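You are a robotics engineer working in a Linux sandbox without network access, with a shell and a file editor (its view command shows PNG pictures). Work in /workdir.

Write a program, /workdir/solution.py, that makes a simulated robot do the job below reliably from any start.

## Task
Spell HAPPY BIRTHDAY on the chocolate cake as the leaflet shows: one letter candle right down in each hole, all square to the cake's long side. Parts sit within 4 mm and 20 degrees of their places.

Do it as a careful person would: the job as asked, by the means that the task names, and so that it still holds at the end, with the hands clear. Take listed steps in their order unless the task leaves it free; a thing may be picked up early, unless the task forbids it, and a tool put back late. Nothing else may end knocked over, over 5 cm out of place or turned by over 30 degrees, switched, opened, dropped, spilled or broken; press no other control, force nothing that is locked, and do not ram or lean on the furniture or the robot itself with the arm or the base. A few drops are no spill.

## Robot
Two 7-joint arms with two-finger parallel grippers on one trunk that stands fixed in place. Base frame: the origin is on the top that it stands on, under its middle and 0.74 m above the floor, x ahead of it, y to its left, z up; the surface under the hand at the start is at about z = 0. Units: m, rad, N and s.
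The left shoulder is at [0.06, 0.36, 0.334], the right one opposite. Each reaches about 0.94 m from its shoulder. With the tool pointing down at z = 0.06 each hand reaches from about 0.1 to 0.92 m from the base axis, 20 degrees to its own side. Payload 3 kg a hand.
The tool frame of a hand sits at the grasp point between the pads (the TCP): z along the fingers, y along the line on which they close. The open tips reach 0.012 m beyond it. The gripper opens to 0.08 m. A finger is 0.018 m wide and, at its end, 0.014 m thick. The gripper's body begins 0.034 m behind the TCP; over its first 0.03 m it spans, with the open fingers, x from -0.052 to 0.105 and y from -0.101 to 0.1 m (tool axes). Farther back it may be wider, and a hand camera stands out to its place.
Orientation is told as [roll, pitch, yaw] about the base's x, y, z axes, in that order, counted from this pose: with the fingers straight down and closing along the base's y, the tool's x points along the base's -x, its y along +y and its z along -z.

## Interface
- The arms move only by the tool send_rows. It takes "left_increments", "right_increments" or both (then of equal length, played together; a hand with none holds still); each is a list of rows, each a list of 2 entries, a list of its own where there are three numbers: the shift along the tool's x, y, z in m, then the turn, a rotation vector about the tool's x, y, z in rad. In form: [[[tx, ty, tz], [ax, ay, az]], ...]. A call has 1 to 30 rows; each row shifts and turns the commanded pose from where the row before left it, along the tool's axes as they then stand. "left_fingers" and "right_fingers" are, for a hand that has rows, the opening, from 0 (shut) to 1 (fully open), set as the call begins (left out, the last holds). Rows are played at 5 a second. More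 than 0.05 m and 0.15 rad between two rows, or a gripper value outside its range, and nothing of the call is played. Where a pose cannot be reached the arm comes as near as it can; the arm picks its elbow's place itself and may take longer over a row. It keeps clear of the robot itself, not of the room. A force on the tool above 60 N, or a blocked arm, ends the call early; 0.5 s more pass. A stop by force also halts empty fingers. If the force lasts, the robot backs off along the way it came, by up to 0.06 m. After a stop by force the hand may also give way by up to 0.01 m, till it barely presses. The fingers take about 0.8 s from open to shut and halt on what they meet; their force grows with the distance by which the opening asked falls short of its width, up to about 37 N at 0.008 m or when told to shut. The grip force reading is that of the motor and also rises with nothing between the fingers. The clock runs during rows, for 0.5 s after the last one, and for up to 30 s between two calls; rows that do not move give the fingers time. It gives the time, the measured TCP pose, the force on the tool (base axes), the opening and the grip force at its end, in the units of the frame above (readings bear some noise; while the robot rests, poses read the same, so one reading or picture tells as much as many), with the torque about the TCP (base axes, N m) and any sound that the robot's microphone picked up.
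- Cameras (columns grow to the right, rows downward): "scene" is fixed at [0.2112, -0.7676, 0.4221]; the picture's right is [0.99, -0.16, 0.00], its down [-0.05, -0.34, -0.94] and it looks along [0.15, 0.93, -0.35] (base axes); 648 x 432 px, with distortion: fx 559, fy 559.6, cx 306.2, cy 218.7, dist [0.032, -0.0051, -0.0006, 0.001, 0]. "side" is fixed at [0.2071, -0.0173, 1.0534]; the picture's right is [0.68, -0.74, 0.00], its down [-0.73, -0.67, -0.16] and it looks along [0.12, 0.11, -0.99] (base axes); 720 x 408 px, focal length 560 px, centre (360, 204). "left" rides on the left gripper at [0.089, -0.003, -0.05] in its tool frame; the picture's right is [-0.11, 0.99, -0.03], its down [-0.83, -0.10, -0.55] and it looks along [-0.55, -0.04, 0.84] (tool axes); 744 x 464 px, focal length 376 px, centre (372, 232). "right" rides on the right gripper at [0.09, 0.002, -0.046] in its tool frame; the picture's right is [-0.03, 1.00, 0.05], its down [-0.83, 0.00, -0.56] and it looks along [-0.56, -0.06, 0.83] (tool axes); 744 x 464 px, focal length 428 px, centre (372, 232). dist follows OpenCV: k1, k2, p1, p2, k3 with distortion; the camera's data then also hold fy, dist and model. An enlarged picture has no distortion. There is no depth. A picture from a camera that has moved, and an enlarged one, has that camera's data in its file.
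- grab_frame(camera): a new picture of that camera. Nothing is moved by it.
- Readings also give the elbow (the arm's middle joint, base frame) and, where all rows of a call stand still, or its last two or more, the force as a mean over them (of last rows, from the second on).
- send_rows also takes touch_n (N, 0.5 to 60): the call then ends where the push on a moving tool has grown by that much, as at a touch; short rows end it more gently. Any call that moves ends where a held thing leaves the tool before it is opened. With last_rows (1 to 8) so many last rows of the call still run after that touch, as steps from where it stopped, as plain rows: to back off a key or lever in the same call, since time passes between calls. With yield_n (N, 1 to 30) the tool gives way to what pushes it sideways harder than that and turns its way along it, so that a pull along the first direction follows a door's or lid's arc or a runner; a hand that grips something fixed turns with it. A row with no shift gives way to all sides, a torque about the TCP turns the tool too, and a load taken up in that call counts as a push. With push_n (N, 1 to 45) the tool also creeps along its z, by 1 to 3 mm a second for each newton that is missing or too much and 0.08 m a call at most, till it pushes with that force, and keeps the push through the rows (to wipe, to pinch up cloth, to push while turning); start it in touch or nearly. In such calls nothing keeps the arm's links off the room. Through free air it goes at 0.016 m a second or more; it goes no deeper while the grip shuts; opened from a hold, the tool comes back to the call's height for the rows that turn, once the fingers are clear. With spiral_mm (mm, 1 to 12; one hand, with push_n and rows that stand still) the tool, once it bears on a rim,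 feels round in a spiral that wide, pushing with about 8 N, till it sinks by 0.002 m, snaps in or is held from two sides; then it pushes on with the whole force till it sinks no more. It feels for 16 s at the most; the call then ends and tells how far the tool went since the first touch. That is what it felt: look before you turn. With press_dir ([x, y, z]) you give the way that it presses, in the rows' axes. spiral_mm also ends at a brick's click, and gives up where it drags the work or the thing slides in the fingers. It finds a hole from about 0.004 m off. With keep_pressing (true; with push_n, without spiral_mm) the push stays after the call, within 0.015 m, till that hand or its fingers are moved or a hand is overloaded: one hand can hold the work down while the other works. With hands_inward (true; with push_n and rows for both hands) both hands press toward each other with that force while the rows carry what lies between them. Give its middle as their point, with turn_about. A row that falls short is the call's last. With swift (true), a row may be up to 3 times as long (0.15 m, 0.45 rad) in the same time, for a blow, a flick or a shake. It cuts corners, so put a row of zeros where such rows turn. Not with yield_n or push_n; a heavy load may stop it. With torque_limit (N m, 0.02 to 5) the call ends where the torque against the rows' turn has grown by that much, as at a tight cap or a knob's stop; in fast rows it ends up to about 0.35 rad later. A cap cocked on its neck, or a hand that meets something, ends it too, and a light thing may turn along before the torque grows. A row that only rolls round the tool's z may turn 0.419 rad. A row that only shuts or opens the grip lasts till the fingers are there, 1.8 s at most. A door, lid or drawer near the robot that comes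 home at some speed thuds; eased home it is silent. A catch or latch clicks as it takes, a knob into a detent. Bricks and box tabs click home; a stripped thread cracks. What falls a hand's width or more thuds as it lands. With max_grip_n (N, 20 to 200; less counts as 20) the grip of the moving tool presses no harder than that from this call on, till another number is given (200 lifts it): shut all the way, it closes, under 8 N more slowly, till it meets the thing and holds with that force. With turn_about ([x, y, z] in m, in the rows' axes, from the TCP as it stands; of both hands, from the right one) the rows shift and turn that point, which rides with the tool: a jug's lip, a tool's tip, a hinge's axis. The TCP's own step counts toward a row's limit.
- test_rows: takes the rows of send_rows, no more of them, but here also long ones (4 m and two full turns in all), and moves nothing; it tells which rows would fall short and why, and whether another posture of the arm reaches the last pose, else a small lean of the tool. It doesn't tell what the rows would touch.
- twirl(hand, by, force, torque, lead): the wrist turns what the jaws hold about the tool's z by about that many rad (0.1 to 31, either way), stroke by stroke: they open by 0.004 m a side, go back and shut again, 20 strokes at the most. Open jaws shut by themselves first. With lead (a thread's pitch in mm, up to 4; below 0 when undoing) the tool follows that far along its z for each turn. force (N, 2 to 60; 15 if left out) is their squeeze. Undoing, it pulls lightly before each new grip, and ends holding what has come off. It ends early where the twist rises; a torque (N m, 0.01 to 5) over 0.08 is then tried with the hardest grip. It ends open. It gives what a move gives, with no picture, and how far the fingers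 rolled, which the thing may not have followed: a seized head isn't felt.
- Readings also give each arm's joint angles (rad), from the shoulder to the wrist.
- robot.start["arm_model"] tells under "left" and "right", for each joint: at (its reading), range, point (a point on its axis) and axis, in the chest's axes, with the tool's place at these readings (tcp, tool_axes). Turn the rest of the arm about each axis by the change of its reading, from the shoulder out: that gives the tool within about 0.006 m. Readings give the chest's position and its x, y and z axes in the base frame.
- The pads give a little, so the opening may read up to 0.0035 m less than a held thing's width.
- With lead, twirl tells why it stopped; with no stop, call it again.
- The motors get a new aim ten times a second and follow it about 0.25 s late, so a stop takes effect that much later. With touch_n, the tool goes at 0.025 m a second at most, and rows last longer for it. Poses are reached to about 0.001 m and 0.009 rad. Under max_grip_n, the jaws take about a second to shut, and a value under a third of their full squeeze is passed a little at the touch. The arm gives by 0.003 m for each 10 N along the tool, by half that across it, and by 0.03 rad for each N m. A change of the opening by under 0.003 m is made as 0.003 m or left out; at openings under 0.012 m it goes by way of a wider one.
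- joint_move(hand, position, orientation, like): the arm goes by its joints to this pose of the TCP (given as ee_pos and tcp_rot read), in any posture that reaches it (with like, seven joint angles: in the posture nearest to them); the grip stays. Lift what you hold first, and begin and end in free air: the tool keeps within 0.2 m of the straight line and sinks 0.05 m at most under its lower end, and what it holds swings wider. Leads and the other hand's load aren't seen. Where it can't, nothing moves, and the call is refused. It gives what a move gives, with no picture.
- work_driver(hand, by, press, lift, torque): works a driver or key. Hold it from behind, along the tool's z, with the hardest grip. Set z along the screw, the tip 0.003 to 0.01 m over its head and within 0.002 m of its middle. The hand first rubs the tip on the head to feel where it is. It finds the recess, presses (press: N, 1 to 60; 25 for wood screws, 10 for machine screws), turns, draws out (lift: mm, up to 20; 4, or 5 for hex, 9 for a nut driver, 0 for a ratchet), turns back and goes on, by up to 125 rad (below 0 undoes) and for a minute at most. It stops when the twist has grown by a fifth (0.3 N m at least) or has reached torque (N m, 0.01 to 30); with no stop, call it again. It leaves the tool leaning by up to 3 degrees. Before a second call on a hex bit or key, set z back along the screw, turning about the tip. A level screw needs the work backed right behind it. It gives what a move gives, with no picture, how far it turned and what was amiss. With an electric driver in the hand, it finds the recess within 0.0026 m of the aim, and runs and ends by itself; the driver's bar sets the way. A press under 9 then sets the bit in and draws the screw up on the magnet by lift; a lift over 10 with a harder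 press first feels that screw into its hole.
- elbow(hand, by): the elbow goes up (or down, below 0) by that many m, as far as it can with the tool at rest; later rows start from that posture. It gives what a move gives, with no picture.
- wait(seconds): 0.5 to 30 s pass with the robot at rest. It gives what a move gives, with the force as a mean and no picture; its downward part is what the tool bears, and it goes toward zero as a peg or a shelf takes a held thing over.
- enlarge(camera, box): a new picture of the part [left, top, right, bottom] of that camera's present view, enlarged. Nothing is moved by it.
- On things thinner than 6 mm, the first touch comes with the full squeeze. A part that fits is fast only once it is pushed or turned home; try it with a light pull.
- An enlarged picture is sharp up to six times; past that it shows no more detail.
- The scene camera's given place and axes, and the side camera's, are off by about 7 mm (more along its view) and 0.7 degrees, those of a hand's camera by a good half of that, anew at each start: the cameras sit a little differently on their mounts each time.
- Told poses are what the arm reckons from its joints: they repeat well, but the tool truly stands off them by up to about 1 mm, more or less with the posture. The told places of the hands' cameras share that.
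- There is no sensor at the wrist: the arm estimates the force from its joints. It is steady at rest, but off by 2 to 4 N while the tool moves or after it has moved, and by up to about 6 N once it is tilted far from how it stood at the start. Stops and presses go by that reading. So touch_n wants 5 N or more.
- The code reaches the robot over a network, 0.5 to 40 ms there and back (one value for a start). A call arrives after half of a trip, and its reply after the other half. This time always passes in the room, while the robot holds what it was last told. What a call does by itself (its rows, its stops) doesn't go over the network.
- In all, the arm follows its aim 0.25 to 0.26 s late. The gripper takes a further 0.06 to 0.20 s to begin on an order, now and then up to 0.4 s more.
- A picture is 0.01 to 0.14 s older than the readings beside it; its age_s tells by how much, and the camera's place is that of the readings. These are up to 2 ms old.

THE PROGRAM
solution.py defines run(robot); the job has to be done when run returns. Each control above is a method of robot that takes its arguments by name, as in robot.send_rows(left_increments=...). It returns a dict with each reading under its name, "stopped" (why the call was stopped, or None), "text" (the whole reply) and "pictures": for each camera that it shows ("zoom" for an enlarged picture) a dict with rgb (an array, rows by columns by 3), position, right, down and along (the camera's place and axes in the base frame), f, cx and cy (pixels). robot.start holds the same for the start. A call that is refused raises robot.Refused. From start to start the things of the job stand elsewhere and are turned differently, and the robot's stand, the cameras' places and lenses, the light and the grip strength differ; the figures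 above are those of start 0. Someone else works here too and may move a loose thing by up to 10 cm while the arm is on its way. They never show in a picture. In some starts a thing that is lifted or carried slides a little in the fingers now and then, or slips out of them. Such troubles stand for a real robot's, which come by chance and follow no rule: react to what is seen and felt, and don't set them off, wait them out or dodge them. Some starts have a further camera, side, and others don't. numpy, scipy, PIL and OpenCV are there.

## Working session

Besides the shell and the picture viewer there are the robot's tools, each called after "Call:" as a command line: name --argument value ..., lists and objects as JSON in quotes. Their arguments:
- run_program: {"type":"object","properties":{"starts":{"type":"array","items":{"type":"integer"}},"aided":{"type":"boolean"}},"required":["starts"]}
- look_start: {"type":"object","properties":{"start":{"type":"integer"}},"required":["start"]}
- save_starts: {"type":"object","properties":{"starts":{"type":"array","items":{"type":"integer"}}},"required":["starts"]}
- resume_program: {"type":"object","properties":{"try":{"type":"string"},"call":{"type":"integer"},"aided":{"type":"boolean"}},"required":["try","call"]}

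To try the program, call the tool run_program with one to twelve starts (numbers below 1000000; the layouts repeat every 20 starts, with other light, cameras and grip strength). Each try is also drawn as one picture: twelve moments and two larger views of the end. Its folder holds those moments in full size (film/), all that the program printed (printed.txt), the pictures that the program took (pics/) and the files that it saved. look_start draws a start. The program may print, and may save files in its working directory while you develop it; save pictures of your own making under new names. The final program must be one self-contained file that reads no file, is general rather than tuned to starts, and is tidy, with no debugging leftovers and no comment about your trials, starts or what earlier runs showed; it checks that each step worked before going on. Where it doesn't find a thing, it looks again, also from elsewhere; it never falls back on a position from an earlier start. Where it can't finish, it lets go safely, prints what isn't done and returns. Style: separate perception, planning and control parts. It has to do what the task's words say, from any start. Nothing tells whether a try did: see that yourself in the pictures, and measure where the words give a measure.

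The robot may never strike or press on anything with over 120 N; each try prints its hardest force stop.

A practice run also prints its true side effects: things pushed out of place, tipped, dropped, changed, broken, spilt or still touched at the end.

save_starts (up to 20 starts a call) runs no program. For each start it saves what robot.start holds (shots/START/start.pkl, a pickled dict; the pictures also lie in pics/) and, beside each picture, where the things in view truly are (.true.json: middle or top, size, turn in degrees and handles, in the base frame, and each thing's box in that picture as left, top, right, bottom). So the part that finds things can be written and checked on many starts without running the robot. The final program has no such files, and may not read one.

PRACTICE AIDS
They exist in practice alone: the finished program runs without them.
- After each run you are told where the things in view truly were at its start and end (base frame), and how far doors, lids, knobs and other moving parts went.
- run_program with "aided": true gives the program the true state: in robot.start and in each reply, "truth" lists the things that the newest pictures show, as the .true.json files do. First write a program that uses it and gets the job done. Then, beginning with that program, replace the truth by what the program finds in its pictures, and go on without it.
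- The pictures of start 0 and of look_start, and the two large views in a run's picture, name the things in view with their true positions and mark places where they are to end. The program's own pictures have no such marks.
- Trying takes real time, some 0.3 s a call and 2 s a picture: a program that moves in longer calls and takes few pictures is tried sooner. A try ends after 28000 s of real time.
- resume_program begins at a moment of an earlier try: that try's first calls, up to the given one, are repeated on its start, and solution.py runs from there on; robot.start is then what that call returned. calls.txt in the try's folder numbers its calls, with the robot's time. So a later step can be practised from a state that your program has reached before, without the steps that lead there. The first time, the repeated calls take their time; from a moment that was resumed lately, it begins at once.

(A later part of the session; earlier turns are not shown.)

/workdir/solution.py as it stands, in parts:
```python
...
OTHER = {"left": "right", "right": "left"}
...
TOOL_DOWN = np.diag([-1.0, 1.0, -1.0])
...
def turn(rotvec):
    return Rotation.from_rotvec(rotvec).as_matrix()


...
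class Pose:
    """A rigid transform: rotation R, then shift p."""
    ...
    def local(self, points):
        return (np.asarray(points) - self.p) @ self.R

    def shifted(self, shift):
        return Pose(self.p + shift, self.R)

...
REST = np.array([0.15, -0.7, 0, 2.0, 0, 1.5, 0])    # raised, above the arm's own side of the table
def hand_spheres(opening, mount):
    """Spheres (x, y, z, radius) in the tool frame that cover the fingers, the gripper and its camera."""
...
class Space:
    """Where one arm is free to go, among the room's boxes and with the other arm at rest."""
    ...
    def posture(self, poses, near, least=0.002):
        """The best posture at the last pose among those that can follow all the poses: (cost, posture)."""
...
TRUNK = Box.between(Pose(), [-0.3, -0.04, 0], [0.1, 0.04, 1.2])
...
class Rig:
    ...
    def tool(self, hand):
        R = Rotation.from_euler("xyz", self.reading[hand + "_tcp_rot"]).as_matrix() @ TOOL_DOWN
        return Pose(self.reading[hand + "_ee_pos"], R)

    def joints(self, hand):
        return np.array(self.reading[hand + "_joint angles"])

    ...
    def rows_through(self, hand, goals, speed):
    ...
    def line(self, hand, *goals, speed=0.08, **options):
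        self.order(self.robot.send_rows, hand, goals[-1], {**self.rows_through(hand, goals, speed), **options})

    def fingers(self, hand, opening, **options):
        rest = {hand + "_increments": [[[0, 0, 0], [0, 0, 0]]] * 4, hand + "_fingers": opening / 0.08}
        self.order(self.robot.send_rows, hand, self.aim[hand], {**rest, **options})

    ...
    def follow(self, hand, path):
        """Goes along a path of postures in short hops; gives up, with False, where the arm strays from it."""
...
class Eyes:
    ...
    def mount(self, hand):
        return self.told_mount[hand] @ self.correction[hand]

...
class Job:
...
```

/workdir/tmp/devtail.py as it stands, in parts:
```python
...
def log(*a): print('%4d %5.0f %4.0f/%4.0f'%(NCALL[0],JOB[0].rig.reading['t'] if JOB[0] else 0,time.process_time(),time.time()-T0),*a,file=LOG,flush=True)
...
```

View /workdir/runs/026_start106/film.png

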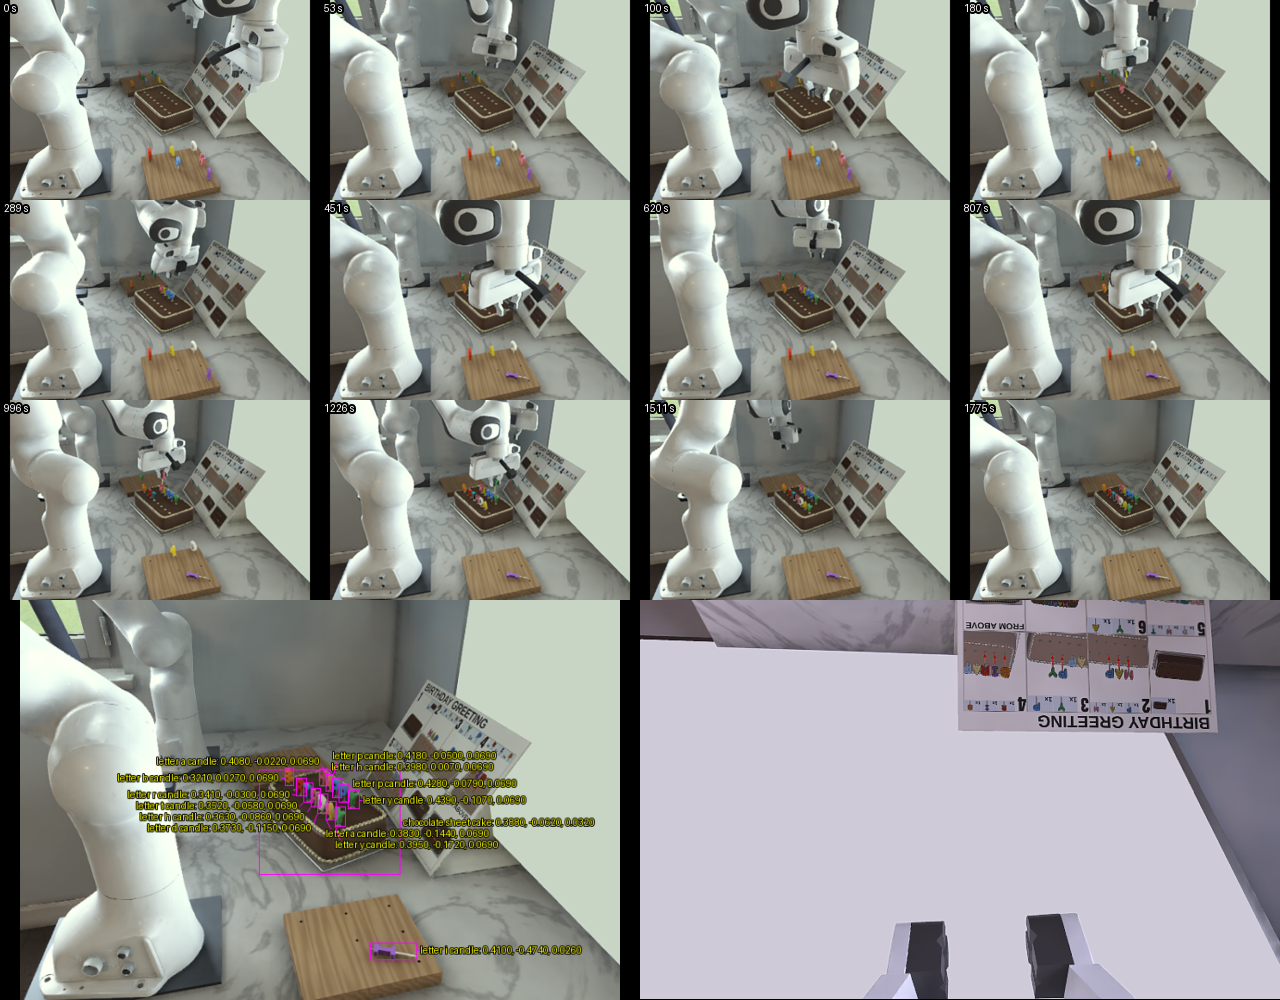

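```bash
cd /workdir && cat > tmp/st.py <<'E'
import re,sys,glob,numpy as np
from collections import defaultdict
V=lambda l:[np.array(x.replace(',',' ').split(),float) for x in re.findall(r'\[([-0-9., ]+)\]',l)]
sup=defaultdict(list); H=[]
for d in sorted(glob.glob('/workdir/runs/'+sys.argv[1]+'*')):
    out=[];first=True;last=None;pick=''
    for l in open(d+'/log.txt'):
        w=l.split()
        if ' PICK ' in l: first=True; pick=l.split('PICK')[1].split()[1]; z0=None
        if ' confirm ' in l:
            sup['c'].append(float(l.split('sup')[1].split()[0])); tip=V(l.split('tip')[1])[0]
            if first and np.linalg.norm(tip)>3: out.append(f'{pick}@{w[0]} shift {np.linalg.norm(tip):.0f}')
            first=False
        if ' locate_held ' in l: last=l
        if ' seated ' in l:
            sup['s'].append(float(l.split('sup')[1].split()[0]))
            if last:
                sup['h'].append(float(last.split('sup')[1].split()[0]))
                if 'true err' in last: H.append(V(last.split('true err')[1])[0])
            last=None
        if ('send_ [' in l or 'joint [' in l) and 'array' in l:
            v=V(l); 
            if z0 is not None and np.linalg.norm(v[2]-z0)>3.5 and len(v)==3: out.append(f'{pick}@{w[0]} slide {(v[2]-z0).round()} z{v[0][2]}')
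            if len(v)==3: z0=v[2]
            if 'send_' in l and np.linalg.norm(v[1])>6 and v[0][2]<0.125: out.append(f'{pick}@{w[0]} F{v[1]}')
    print(d[-12:],'; '.join(out))
print({k:np.sort(v)[:6] for k,v in sup.items()}); 
if H: print('held err sd',np.std(H,0).round(2),'max',np.abs(H).max(0))
E
python tmp/st.py 026; cl(){ cut -c1-${1:-250} | sed 's/array//g; s/  */ /g'; };  grep -E -B2 "SETBACK.*(clear way|blocked|get down)" runs/026_start1{18,16,02}/log.txt -h | cl;  grep -E -B3 "SETBACK.*(blocked)" runs/026_start106/log.txt -h | cl 330
```

```text
026_start100 
026_start101 
026_start102 B@264 slide [0. 1. 4.] z0.195; R@334 shift 3; H@474 F[ 0.7 -5.6  2.6]; D@489 shift 3
026_start103 
026_start104 T@329 shift 5
026_start105 R@310 F[0.5 1.  6.3]; R@316 F[0.3 0.1 6.1]; T@328 shift 8
026_start106 
026_start115 
026_start116 P@139 shift 4; B@236 shift 3; T@336 shift 4; Y@483 shift 5
026_start117 
026_start118 
026_start119 T@339 shift 4
{'c': array([0.72, 0.75, 0.76, 0.76, 0.77, 0.78]), 's': array([0.52, 0.54, 0.55, 0.57, 0.57, 0.6 ]), 'h': array([0.54, 0.56, 0.58, 0.6 , 0.64, 0.65])}
held err sd [0.47 0.55 0.67] max [1.2 2.2 2.3]
 172 276 50/ 356 joint [0.374 0.027 0.185] 0.0083 [0.0, 1.4, 1.6] [(([-2.5, 0.1, 16.1]), 5)]
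 172 278 51/ 356 hole 3 True top [ 0.827 0.079 0.061 2.395 -0.003 0.667 -0.953] watch [ 1.058 -0.507 0.399 2.983 2.524 -0.26 -1.727] [-0.24 -0.19 0.132]
 172 278 53/ 360 SETBACK Refusal the left arm found no clear way [([ 0.15 , -0.703, 0. , 2.004, 0. , 1.497, -0.003]), ([ 0.827, 0.079, 0.061, 2.395, -0.003, 0.667, -0.953])]
 174 282 53/ 370 joint [0.374 0.027 0.185] 0.0083 [0.0, 1.3, 1.6] [(([-2.5, 0.1, 16.2]), 5)]
 174 283 53/ 370 hole 3 True top [ 0.827 0.079 0.061 2.395 -0.003 0.667 -0.953] watch [ 1.058 -0.507 0.399 2.983 2.524 -0.26 -1.727] [-0.24 -0.19 0.132]
 174 283 55/ 372 SETBACK Refusal the left arm found no clear way [([ 0.15 , -0.703, 0. , 2.004, 0. , 1.497, -0.003]), ([ 0.827, 0.079, 0.061, 2.395, -0.003, 0.667, -0.953])]
 176 286 55/ 381 joint [0.374 0.027 0.185] 0.0083 [0.2, 1.3, 1.7] [(([-2.5, 0.1, 16.2]), 5)]
 176 287 55/ 382 hole 3 True top [ 0.827 0.079 0.061 2.395 -0.003 0.667 -0.953] watch [ 1.058 -0.507 0.399 2.983 2.524 -0.26 -1.727] [-0.24 -0.19 0.132]
 176 287 57/ 383 SETBACK Refusal the left arm found no clear way [([ 0.15 , -0.703, 0. , 2.004, 0. , 1.497, -0.003]), ([ 0.827, 0.079, 0.061, 2.395, -0.003, 0.667, -0.953])]
 178 290 57/ 392 joint [0.374 0.026 0.185] 0.0083 [0.0, 1.4, 1.6] [(([-2.6, 0.1, 16.2]), 5)]
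 178 292 57/ 392 hole 3 True top [ 0.827 0.079 0.061 2.395 -0.003 0.667 -0.953] watch [ 1.058 -0.507 0.399 2.983 2.524 -0.26 -1.727] [-0.24 -0.19 0.132]
 178 292 59/ 394 SETBACK Refusal the left arm found no clear way [([ 0.15 , -0.703, 0. , 2.004, 0. , 1.497, -0.003]), ([ 0.827, 0.079, 0.061, 2.395, -0.003, 0.667, -0.953])]
--
 435 638 90/ 911 confirm A sup 0.93 [] tip [ 0.1 -1. -0. ] mid [ 0.4 -0.6 -0. ] rot [-0.5 0.3 0.8] true err [ 0.5 -0.2 2.9] tilt 4 yaw -60.0
 436 638 90/ 912 !! send_rows stopped in row 2 (right hand): the arm was blocked (arm near the robot's body); the commanded pose is now the measured one []
 436 640 90/ 912 SETBACK Setback the right arm fell short: stopped in row 2 (right hand): the arm was blocked (arm near the robot's body); the commanded pose is now the measured one [([ 0.143, -0.7 , 0.003, 2. , 0.005, 1.499, -0.007])
--
 283 431 65/ 586 seated B sup 0.87 [] tip [-0.2 0.3 0.9] mid [-2. 0.4 0.8] rot [-0.1 -2.3 0.1] true err [ 1.1 -0.2 1. ] tilt 3 yaw -98.0
 283 431 69/ 590 PICK 6 I right [ 0.342 -0.4 0.006] w 9 tilt 0.0 2.46 [ 0.803 -1.138 -1.167 2.958 -1.097 1.216 -0.961]
 292 449 70/ 601 SETBACK Setback the right arm can't get down to the I [([ 0.143, -0.698, 0.005, 1.997, 0.003, 1.503, -0.005]), ([ 0.771, -1.082, -1.134, 2.965, -1.061, 1.162, -0.986])]
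 697 1086 173/1254 confirm A sup 0.96 [] tip [0.6 1.2 0.2] mid [ 0.1 7.1 -0.2] rot [-7.3 -0.6 0.3] true err [-0.1 0.7 1. ] tilt 7 yaw -78.0
 699 1089 174/1256 confirm A sup 0.89 [] tip [ 0.5 -0.2 0. ] mid [0.5 0.2 0. ] rot [-0.5 -0. 0. ] true err [0. 0.2 1. ] tilt 7 yaw -78.0
 700 1089 174/1257 !! send_rows stopped in row 2 (right hand): the arm was blocked (arm near the robot's body); the commanded pose is now the measured one []
 700 1091 174/1257 SETBACK Setback the right arm fell short: stopped in row 2 (right hand): the arm was blocked (arm near the robot's body); the commanded pose is now the measured one [([ 0.147, -0.702, 0.002, 2.004, 0.003, 1.496, -0.002]), ([ 1.442, -0.086, -1.653, 2.991, -0.539, 0.169, -1.452])]
```

```bash
cd /workdir && grep -n "held thing\|send_rows" runs/026_start106/calls.txt | sed -n '/^25[0-9]:/p' | cut -c1-150; cat src/*.py > solution.py && cat >> solution.py <<'E'

np.set_printoptions(suppress=True, precision=3)
def run(robot):
    job=Job(robot); rig=job.rig
    def jm(h,pose):
        sp=Space(rig.chain[h],hand_spheres(0.026,job.eyes.mount(h)),[TRUNK],rig.chain[OTHER[h]].column)
        c,q=sp.posture([pose],REST); print(h,round(c,2),q); rig.follow(h,[rig.joints(h),q])
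    # candle pose: axis z points toward the left hand, up-left
    a=np.radians(45); zc=np.array([0,np.sin(a),np.cos(a)]); yc=np.array([0,np.cos(a),-np.sin(a)])
    C=Pose([0.36,0,0.3],np.c_[np.cross(yc,zc),yc,zc])
    A=C@Pose(0.011*Z,np.c_[-Z,np.cross(Y,-Z),Y])
    rig.fingers('right',0); rig.fingers('left',0.025)
    jm('right',A)
    for heading,tilt in ((0,0),(0,24),(180,0)):
        B=C@Pose(0.048*Z,turn(np.radians(heading)*Z)@TOOL_DOWN@turn(np.radians(tilt)*Y))
        try:
            jm('left',B.shifted(0.06*zc))
            rows=rig.rows_through('left',[B.shifted(-0.012*zc)],0.015)
            print(heading,tilt,len(rows['left_increments']),robot.test_rows(**rows)['text'][:420])
        except Exception as e: print(e)
    for d in (0.02,0.015,0.01,0.005,0,-0.004):
        try: rig.line('left',B.shifted(d*zc),touch_n=8); print(d,B.local(rig.tool('left').p)*1000,rig.reading['left_ft_force'])
        except Setback as e: print(d,e,B.local(rig.tool('left').p)*1000); break
    robot.grab_frame(camera='left')
E
```

```text
252:252 391.1 s send_rows
254:254 393.5 s send_rows
255:255 396.0 s send_rows
256:256 398.1 s send_rows
257:257 400.1 s send_rows
258:258 401.6 s send_rows
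```

Call:
resume_program --try "026_start106" --call 256

```text
start 106: the program crashed; ended at 400 s after 0 calls; force stops 0; side effects: candle i7 is still touched; picture: runs/027_start106/film.png
truly, at the start (base frame, m): chocolate sheet cake middle [0.388, -0.062, 0.032], turned -70.0 degrees; letter h candle middle [0.438, -0.433, 0.033], turned -93.0 degrees; letter a candle middle [0.421, 0.187, 0.033], turned -77.0 degrees; letter p candle middle [0.362, -0.434, 0.033], turned -97.0 degrees; letter p candle middle [0.348, 0.173, 0.033], turned -88.0 degrees; letter y candle middle [0.4, 0.304, 0.033], turned -91.0 degrees; letter b candle middle [0.273, 0.159, 0.033], turned -74.0 degrees; letter i candle middle [0.439, -0.491, 0.033], turned -86.0 degrees; letter r candle middle [0.283, -0.378, 0.033], turned -90.0 degrees; letter t candle middle [0.409, 0.246, 0.033], turned -84.0 degrees; letter h candle middle [0.326, 0.289, 0.033], turned -81.0 degrees; letter d candle middle [0.433, -0.37, 0.033], turned -75.0 degrees; letter a candle middle [0.357, -0.374, 0.033], turned -79.0 degrees; letter y candle middle [0.338, 0.23, 0.033], turned -70.0 degrees; birthday greeting leaflet middle [0.638, -0.075, 0.128], turned -88.0 degrees; small candle stand middle [0.362, -0.436, 0.008], turned -87.0 degrees
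truly, at the end (base frame, m): chocolate sheet cake middle [0.388, -0.062, 0.032], turned -70.0 degrees; letter h candle middle [0.398, 0.007, 0.069], turned -70.0 degrees; letter a candle middle [0.408, -0.022, 0.069], turned -70.0 degrees; letter p candle middle [0.428, -0.079, 0.069], turned -70.0 degrees; letter p candle middle [0.418, -0.05, 0.069], turned -70.0 degrees; letter y candle middle [0.438, -0.107, 0.069], turned -70.0 degrees; letter b candle middle [0.321, 0.027, 0.069], turned -72.0 degrees; letter i candle middle [0.439, -0.491, 0.073], turned -86.0 degrees; letter r candle middle [0.283, -0.378, 0.033], turned -90.0 degrees; letter t candle middle [0.408, 0.246, 0.033], turned -84.0 degrees; letter h candle middle [0.326, 0.289, 0.033], turned -81.0 degrees; letter d candle middle [0.432, -0.371, 0.033], turned -75.0 degrees; letter a candle middle [0.357, -0.374, 0.033], turned -79.0 degrees; letter y candle middle [0.337, 0.23, 0.033], turned -70.0 degrees; small candle stand middle [0.361, -0.436, 0.008], turned -87.0 degrees
Traceback (most recent call last):
  File "solution.py", line 1933, in run
    job=Job(robot); rig=job.rig
  File "solution.py", line 1582, in __init__
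    self.eyes = Eyes(self.rig)
                ~~~~^^^^^^^^^^
  File "solution.py", line 1536, in __init__
    self.lens = {hand: rig.robot.start["pictures"][hand] for hand in HANDS}
                       ~~~~~~~~~~~~~~~~~~~~~~~~~~~^^^^^^
KeyError: 'left'
```

```bash
cd /workdir && wc -l src/*.py tmp/devtail.py && cat build.sh && cat solution.py | tail -80
```

```text
   133 src/a_head.py
   222 src/b_models.py
    73 src/c1_pic.py
   139 src/c2_cake.py
   252 src/c3_candle.py
    87 src/c4_stand.py
   222 src/d_plan.py
   318 src/e_choose.py
   122 src/f_control.py
   361 src/g_job.py
    74 tmp/devtail.py
  2003 total
#!/bin/bash
cd /workdir
cat src/*.py > solution.py
[ "$1" = dev ] && cat tmp/devtail.py >> solution.py
python -c "import ast;ast.parse(open('/workdir/solution.py').read())"; wc -l solution.py
    # ----- the whole

    def attempt(self, step, *arguments):
        """Takes a step with the hands in free air, and notes what a setback leaves to be put right."""
        try:
            if not self.clear:
                self.get_clear()
            step(*arguments)
            return True
        except Setback as setback:
            print(f"Setback: {setback}")
            self.setbacks += 1
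            lost = self.load and self.rig.width(self.load.hand) < self.load.width / 2
            self.load = None if lost else self.load
            self.up_to_date &= not (lost or isinstance(setback, Surprise))
            self.clear = False
            return False

    def transfer(self, hole):
        if not self.up_to_date:
            self.take_stock()
        if not self.load:
            self.fetch(hole)
        self.plant(hole)

    def set_letter(self, hole):
        self.planner.tried.clear()
        for count in range(ATTEMPTS):
            if hole in self.scene.done or self.setbacks >= PATIENCE:
                break
            self.up_to_date &= count != ATTEMPTS // 2
            self.attempt(self.transfer, hole)
        for _ in range(3):
            if self.load:
                self.attempt(self.put_back)

    def review(self):
        pictures = self.look_around(around(self.scene.cake.holes + 0.02 * Z, 0.03))
        for hole in sorted(self.scene.done):
            self.inspect(hole, pictures)

    def run(self):
        holes = range(len(GREETING))
        for _ in range(2):
            for hole in holes:
                self.set_letter(hole)
            if self.scene.done and self.attempt(self.review) and len(self.scene.done) == len(holes):
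                break
        for hand, _ in product(HANDS, range(2)):
            self.attempt(self.rest, hand)
        undone = [f"{GREETING[hole]} (place {hole + 1})" for hole in holes if hole not in self.scene.done]
        print("Not set: " + ", ".join(undone) if undone else "HAPPY BIRTHDAY stands on the cake.")


def run(robot):
    Job(robot).run()

np.set_printoptions(suppress=True, precision=3)
def run(robot):
    job=Job(robot); rig=job.rig
    def jm(h,pose):
        sp=Space(rig.chain[h],hand_spheres(0.026,job.eyes.mount(h)),[TRUNK],rig.chain[OTHER[h]].column)
        c,q=sp.posture([pose],REST); print(h,round(c,2),q); rig.follow(h,[rig.joints(h),q])
    # candle pose: axis z points toward the left hand, up-left
    a=np.radians(45); zc=np.array([0,np.sin(a),np.cos(a)]); yc=np.array([0,np.cos(a),-np.sin(a)])
    C=Pose([0.36,0,0.3],np.c_[np.cross(yc,zc),yc,zc])
    A=C@Pose(0.011*Z,np.c_[-Z,np.cross(Y,-Z),Y])
    rig.fingers('right',0); rig.fingers('left',0.025)
    jm('right',A)
    for heading,tilt in ((0,0),(0,24),(180,0)):
        B=C@Pose(0.048*Z,turn(np.radians(heading)*Z)@TOOL_DOWN@turn(np.radians(tilt)*Y))
        try:
            jm('left',B.shifted(0.06*zc))
            rows=rig.rows_through('left',[B.shifted(-0.012*zc)],0.015)
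            print(heading,tilt,len(rows['left_increments']),robot.test_rows(**rows)['text'][:420])
        except Exception as e: print(e)
    for d in (0.02,0.015,0.01,0.005,0,-0.004):
        try: rig.line('left',B.shifted(d*zc),touch_n=8); print(d,B.local(rig.tool('left').p)*1000,rig.reading['left_ft_force'])
        except Setback as e: print(d,e,B.local(rig.tool('left').p)*1000); break
    robot.grab_frame(camera='left')
```

```bash
cd /workdir && cat src/g_job.py
```

```text
# ======================================================================================
# The job
# ======================================================================================

GRIP_FORCE = 20
ATTEMPTS, PATIENCE = 8, 24      # how many attempts a letter gets, and how many setbacks the whole job takes
FLAT_STATIONS, STEEP_STATIONS = ((32, 0.26), (36, 0.3), (40, 0.26)), ((88, 0.22), (84, 0.28))
CANDLE_STATIONS = ((58, 0.3), (58, 0.4), (45, 0.5))


class Job:
    def __init__(self, robot):
        self.rig = Rig(robot)
        self.eyes = Eyes(self.rig)
        self.scene = Scene()
        self.planner = Planner(self.rig, self.eyes, self.scene)
        self.load = None
        self.trim = {hand: Pose() for hand in HANDS}    # how the rings last set each camera right
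        self.calibrated = self.up_to_date = self.clear = False
        self.surveys = self.setbacks = 0

    # ----- getting about

    def holds(self, hand):
        return bool(self.load) and self.load.hand == hand

    def travel(self, hand, posture):
        for _ in range(6):
            path = self.planner.route(hand, posture, self.load)
            if path is None:
                break
            if self.rig.follow(hand, path):
                return
        raise Refusal(f"the {hand} arm found no clear way")

    def rest(self, hand):
        if np.linalg.norm(self.rig.tool(hand).p - self.rig.chain[hand].pose(REST).p) > 0.01:
            try:
                self.travel(hand, REST)
            except Refusal:
                for each in (OTHER[hand], hand):
                    self.travel(each, REST)

    def go_alone(self, hand, posture):
        self.rest(OTHER[hand])
        self.travel(hand, posture)

    def get_clear(self):
        """Opens the fingers that hold nothing, and draws both hands up into free air."""
        rig = self.rig
        for hand in sorted(HANDS, key=lambda each: -rig.aim[each].p[2]):
            if not self.holds(hand) and not IDLE_OPENING - MM < rig.width(hand) < 0.06:
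                rig.fingers(hand, IDLE_OPENING)
            way = next((way for way in self.planner.ways_up(hand) if rig.can_reach(hand, *way)), None)
            if way:
                rig.line(hand, *way, speed=0.04)
        self.clear = True

    def look(self, hand, at=None):
        return self.eyes.look(hand, self.scene.backgrounds if self.scene.stands else (), at)

    def look_from(self, views, at=None):
        pictures = []
        for hand, posture in views:
            self.go_alone(hand, posture)
            pictures.append(self.look(hand, at))
        if len(pictures) < 2:
            raise Setback("too few views were within reach")
        return pictures

    def look_around(self, points):
        """Close pictures of these points, from three sides."""
        free = [hand for hand in HANDS if not self.holds(hand)]
        for hands in (free, HANDS):
            views = self.planner.views_around(hands, points.mean(0), 3, CANDLE_STATIONS, self.setbacks)
            if len(views) == 3:
                break
        return self.look_from(views, points)

    def look_at_hole(self, hand, hole, also):
        """A picture of the hole and these points, with its camera set right by the rings that it shows."""
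        scene, cake = self.scene, self.scene.cake
        target = cake.holes[hole]
        picture = self.look(hand, np.vstack([around(target, 0.03), also]))
        covers = scene.things() + [self.carried().box(2 * MM)]
        expected = [number for number in scene.empty_holes if np.linalg.norm(cake.holes[number] - target) < 0.07
                    and picture.sees(cake.holes[number] + 1.3 * RING_RIM, covers).all()]
        pixels, numbers = match_rings(picture, cake, scene.empty_holes, target, 0.08, 3 * MM)
        self.trim[hand] = registration(picture, cake.holes[numbers], pixels, target)
        return picture.remounted(self.trim[hand]), len(numbers), len(expected)

    # ----- taking stock

    def take_stock(self):
        """Finds the cake, the leaflet, the stands and the candles that are still to be set."""
        scene, attempt = self.scene, self.surveys
        self.surveys += 1
        overviews = self.look_from([(hand, q) for hand in HANDS for q in self.planner.overviews(hand, attempt)])
        overviews = self.survey_cake(overviews, attempt)
        covers = [scene.leaflet, scene.cake.box()]
        scene.stands, wood = find_stands(overviews, scene.cake, covers)
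        if not scene.on_cake:
            scene.wood, scene.chocolate = wood, chocolate_tint(overviews, scene.cake)
        self.survey_candles(covers)
        self.up_to_date = True

    def fit_cake(self, pictures, cake, tolerance):
        """Fits the cake, and at first the cameras' mounts too; gives the pictures with their cameras put right."""
        cake, shifts = adjust_cake(pictures, cake, self.scene.empty_holes, tolerance, not self.calibrated)
        self.scene.move_cake(cake)
        for hand in HANDS:
            self.eyes.correction[hand] = self.eyes.correction[hand] @ shifts[hand]
        return [picture.remounted(shifts[picture.hand]) for picture in pictures]

    def survey_cake(self, overviews, attempt):
        scene = self.scene
        centre, scales = WORK_CENTRE, np.arange(0.86, 1.13, 0.02)
        if self.calibrated:
            centre, scales = np.array([*WORK_CENTRE[:2], scene.cake.pose.p[2]]), [scene.cake.scale]
        score, cake = max((find_cake(picture, centre, scales, scene.empty_holes) for picture in overviews), key=first)
        if score < 1.3:
            raise Surprise("the cake was not found")
        overviews = self.fit_cake(overviews, cake, 14 * MM)
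        self.survey_leaflet(overviews)
        if not self.calibrated:
            views = [view for hand, stations in product(HANDS[::-1], (FLAT_STATIONS, STEEP_STATIONS))
                     for view in self.planner.views_around([hand], cake.pose.p, 2, stations, attempt)]
            overviews = self.fit_cake(overviews + self.look_from(views), scene.cake, 9 * MM)[:len(overviews)]
            self.survey_leaflet(overviews)
            self.calibrated = True
        return overviews

    def survey_leaflet(self, overviews):
        leaflet = find_leaflet(stereo_points(overviews), self.scene.cake)
        if not leaflet:
            raise Surprise("the leaflet was not found")
        self.scene.leaflet = leaflet

    def missing_letters(self):
        known = [*self.scene.off_cake, *self.scene.on_cake.values()] + ([self.load.candle] if self.load else [])
        return list((Counter(GREETING) - Counter(candle.letter for candle in known)).elements())

    def survey_candles(self, covers):
        scene, scale, sightings = self.scene, self.scene.cake.scale, []
        for stand in scene.stands:
            pictures = self.look_around(stand.pose(np.array(list(product((-1, 1), repeat=3))) * stand.half) + 0.03 * Z)
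            sightings += [(*spot, pictures) for spot in find_spots(pictures, stand, scale, scene.wood, covers)]
        scene.off_cake = []
        scene.off_cake = read_spots(sightings, self.missing_letters(), scene.colours, scale, scene.backgrounds, covers)
        if len(scene.off_cake) == len(GREETING):
            scene.colours = {candle.letter: candle.colour for candle in scene.off_cake}

    # ----- taking a candle

    def fetch(self, hole):
        """Takes a candle for this hole."""
        rig, scene, load = self.rig, self.scene, self.planner.picking(hole)
        hand, candle = load.hand, load.candle
        self.go_alone(hand, load.source.posture)
        top = rig.aim[hand]
        if abs(rig.width(hand) - load.opening) > 3 * MM:
            rig.fingers(hand, load.opening)
        if not rig.can_reach(hand, load.source.bottom.shifted(LIFT * Z), load.source.bottom):
            raise Setback(f"the {hand} arm can't get down to the {candle.letter}")
        for height, care in ((LIFT, {}), (0, {"touch_n": 9})):
            picture = self.look(hand, around(candle.middle, 0.04))
            fit = confirm_place(candle, picture, scene.backgrounds, scene.things(candle))
            if fit.support < 0.4:
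                scene.remove(candle)
                raise Surprise(f"the {candle.letter} is no longer where it was")
            candle.pose = fit.pose
            rig.line(hand, load.tool_for(straightened(candle)).shifted(height * Z), **care)
        rig.fingers(hand, 0, max_grip_n=GRIP_FORCE)
        if abs(rig.width(hand) - load.width + MM) > 3 * MM:
            rig.fingers(hand, load.opening)
            raise Setback(f"the fingers didn't close on the {candle.letter}")
        self.load = load
        scene.remove(candle)
        rig.line(hand, rig.aim[hand].shifted(LIFT * Z), speed=0.025)
        rig.line(hand, top)

    def carried(self):
        if self.rig.width(self.load.hand) < self.load.width / 2:
            raise Surprise(f"the {self.load.candle.letter} has slipped out")
        return replace(self.load.candle, pose=self.rig.tool(self.load.hand) @ self.load.held)

    def let_go(self):
        load, self.load = self.load, None
        self.rig.fingers(load.hand, load.opening)

    # ----- setting it

    def check_slide(self, hole):
        """Sees, with the holding hand's camera, whether the candle has slid down and the cake is still in place."""
        load, tool, candle = self.load, self.rig.tool(self.load.hand), self.carried()
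        picture, rings, expected = self.look_at_hole(load.hand, hole, around([candle.pose.p, candle.middle], 0.04))
        if rings < expected / 2 - 1:
            raise Surprise("the cake is no longer where it was")
        fit = locate_held(candle, tool, [picture], self.scene.backgrounds, self.scene.things(), (0, 22 * MM), 0)
        slide = candle.pose.p[2] - fit.pose.p[2]
        if fit.support + fit.spike_support[0] > 0.8 and slide > 4 * MM:
            load.held = tool.inv() @ candle.pose.shifted(-slide * Z)

    def measure_load(self, placing):
        """Measures how the hovering candle sits in the fingers. The free hand takes further views while it's unclear."""
        load, tool, candle = self.load, self.rig.tool(self.load.hand), self.carried()
        region = around([candle.pose.p, candle.middle], 0.035)
        sights, telling = [self.look_at_hole(load.hand, placing.hole, region)], []
        for extra in range(4):
            if extra:
                self.travel(OTHER[load.hand], self.planner.watch_posture(load, placing, telling))
            sights.append(self.look_at_hole(OTHER[load.hand], placing.hole, region))
            pictures = [picture for picture, rings, _ in sights if rings]
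            if not pictures or sum(3 * rings - expected for _, rings, expected in sights) < 0:
                if extra:
                    raise Surprise("the cake is no longer where it was")
                continue
            for slide, pivot in ((6 * MM, 0.2), (14 * MM, 1.0)):
                fit = locate_held(candle, tool, pictures, self.scene.backgrounds, self.scene.things(), (slide, slide), pivot)
                if is_pinned_down(fit, pictures):
                    load.held = tool.inv() @ fit.pose
                    return
            telling = [picture for picture, support in zip(pictures, fit.spike_support) if support > 0.6]
        raise Setback(f"the spike of the {candle.letter} doesn't show clearly")

    def line_up(self, placing):
        """Brings the candle to hang upright beside its hole."""
        load = self.load
        for _ in range(3):
            self.rig.line(load.hand, load.tool_for(placing.hover), touch_n=7)
            self.measure_load(placing)
            turned = self.carried().pose.angle_to(placing.hover)
            if turned > np.radians(10):
                raise Setback(f"the {load.candle.letter} has turned in the fingers")
            if turned < np.radians(4):
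                return

    def insert(self, placing):
        """Leads the spike along its row, across to its hole, and down."""
        rig, load, seat = self.rig, self.load, placing.seat
        hand, depth, row = load.hand, CAKE_DEPTH * self.scene.cake.scale, self.scene.cake.pose.R[:, 0]
        way = [placing.hover.shifted(row * (row @ (seat.p - placing.hover.p))), seat.shifted((depth + 8 * MM) * Z)]
        if not rig.can_reach(hand, *map(load.tool_for, way + [seat.shifted(RELEASE_HEIGHT * Z)])):
            raise Setback(f"the {hand} arm can't get down to the hole")
        rig.line(hand, *map(load.tool_for, way), speed=0.04)

        def lower(height, speed, touch):
            place = seat.p + height * Z - rig.tool(hand).R @ load.held.p
            rig.line(hand, Pose(place, rig.aim[hand].R), speed=speed, touch_n=touch)

        lower(depth + 2.5 * MM, 0.015, 6)
        lower(depth - 6 * MM, 0.006, 6)
        if has_keeled_over(self.carried(), rig.tool(hand), self.look(OTHER[hand], around(way[1].p, 0.035))):
            raise Setback(f"the {load.candle.letter} missed its hole")
        try:
            lower(RELEASE_HEIGHT, 0.015, 8)
        except Setback:
            if self.carried().pose.p[2] > seat.p[2] + 0.6 * depth:
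                raise

    def plant(self, hole):
        """Sets the carried candle in its hole, or in a spare one if it has to be gripped anew."""
        rig, load, hand = self.rig, self.load, self.load.hand
        placing = self.planner.placing(load, hole, rig.joints(hand))
        if not np.isfinite(placing.cost):
            raise Setback(f"the {hand} arm can't reach a hole with the {load.candle.letter}")
        self.go_alone(hand, placing.posture)
        top, placing.posture = rig.aim[hand], rig.joints(hand)
        self.travel(OTHER[hand], self.planner.watch_posture(load, placing, ()))
        self.check_slide(placing.hole)
        self.line_up(placing)
        self.insert(placing)
        self.scene.on_cake[placing.hole] = candle = replace(load.candle, pose=placing.seat)
        self.let_go()
        rig.line(hand, rig.aim[hand].shifted((top.p[2] - rig.aim[hand].p[2]) * Z))
        self.inspect(placing.hole, [self.look(each, around(candle.middle, 0.045)).remounted(self.trim[each]) for each in HANDS])

    def inspect(self, hole, pictures):
        """Sees how the candle in this hole sits; where that isn't right, it takes a closer look."""
        scene, candle = self.scene, self.scene.on_cake[hole]
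        scene.done.discard(hole)
        for closer in (False, True):
            if closer:
                pictures = self.look_around(around(candle.middle, 0.05))
            fit = locate_seated(candle, pictures, scene.backgrounds, scene.things(candle))
            if fit.support > 0.5 and abs(fit.pose.p[2] - candle.pose.p[2]) < 2.5 * MM and fit.pose.angle_to(candle.pose) < np.radians(12):
                if scene.cake.reads_right(hole, candle):
                    scene.done.add(hole)
                return
        if fit.support < 0.4:
            scene.remove(candle)
            raise Surprise(f"the {candle.letter} isn't in its hole")
        candle.pose = fit.pose

    def put_back(self):
        """Returns a candle that can't be set to where it was taken from."""
        load, bottom = self.load, self.load.tool_for(straightened(self.load.candle))
        self.go_alone(load.hand, load.source.posture)
        self.rig.line(load.hand, bottom.shifted(LIFT * Z), touch_n=7)
        try:
            self.rig.line(load.hand, bottom.shifted(MM * Z), speed=0.015, touch_n=7)
        finally:
            self.let_go()
            self.clear = self.up_to_date = False

    # ----- the whole

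    def attempt(self, step, *arguments):
        """Takes a step with the hands in free air, and notes what a setback leaves to be put right."""
        try:
            if not self.clear:
                self.get_clear()
            step(*arguments)
            return True
        except Setback as setback:
            print(f"Setback: {setback}")
            self.setbacks += 1
            lost = self.load and self.rig.width(self.load.hand) < self.load.width / 2
            self.load = None if lost else self.load
            self.up_to_date &= not (lost or isinstance(setback, Surprise))
            self.clear = False
            return False

    def transfer(self, hole):
        if not self.up_to_date:
            self.take_stock()
        if not self.load:
            self.fetch(hole)
        self.plant(hole)

    def set_letter(self, hole):
        self.planner.tried.clear()
        for count in range(ATTEMPTS):
            if hole in self.scene.done or self.setbacks >= PATIENCE:
                break
            self.up_to_date &= count != ATTEMPTS // 2
            self.attempt(self.transfer, hole)
        for _ in range(3):
            if self.load:
                self.attempt(self.put_back)

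    def review(self):
        pictures = self.look_around(around(self.scene.cake.holes + 0.02 * Z, 0.03))
        for hole in sorted(self.scene.done):
            self.inspect(hole, pictures)

    def run(self):
        holes = range(len(GREETING))
        for _ in range(2):
            for hole in holes:
                self.set_letter(hole)
            if self.scene.done and self.attempt(self.review) and len(self.scene.done) == len(holes):
                break
        for hand, _ in product(HANDS, range(2)):
            self.attempt(self.rest, hand)
        undone = [f"{GREETING[hole]} (place {hole + 1})" for hole in holes if hole not in self.scene.done]
        print("Not set: " + ", ".join(undone) if undone else "HAPPY BIRTHDAY stands on the cake.")


def run(robot):
    Job(robot).run()
```

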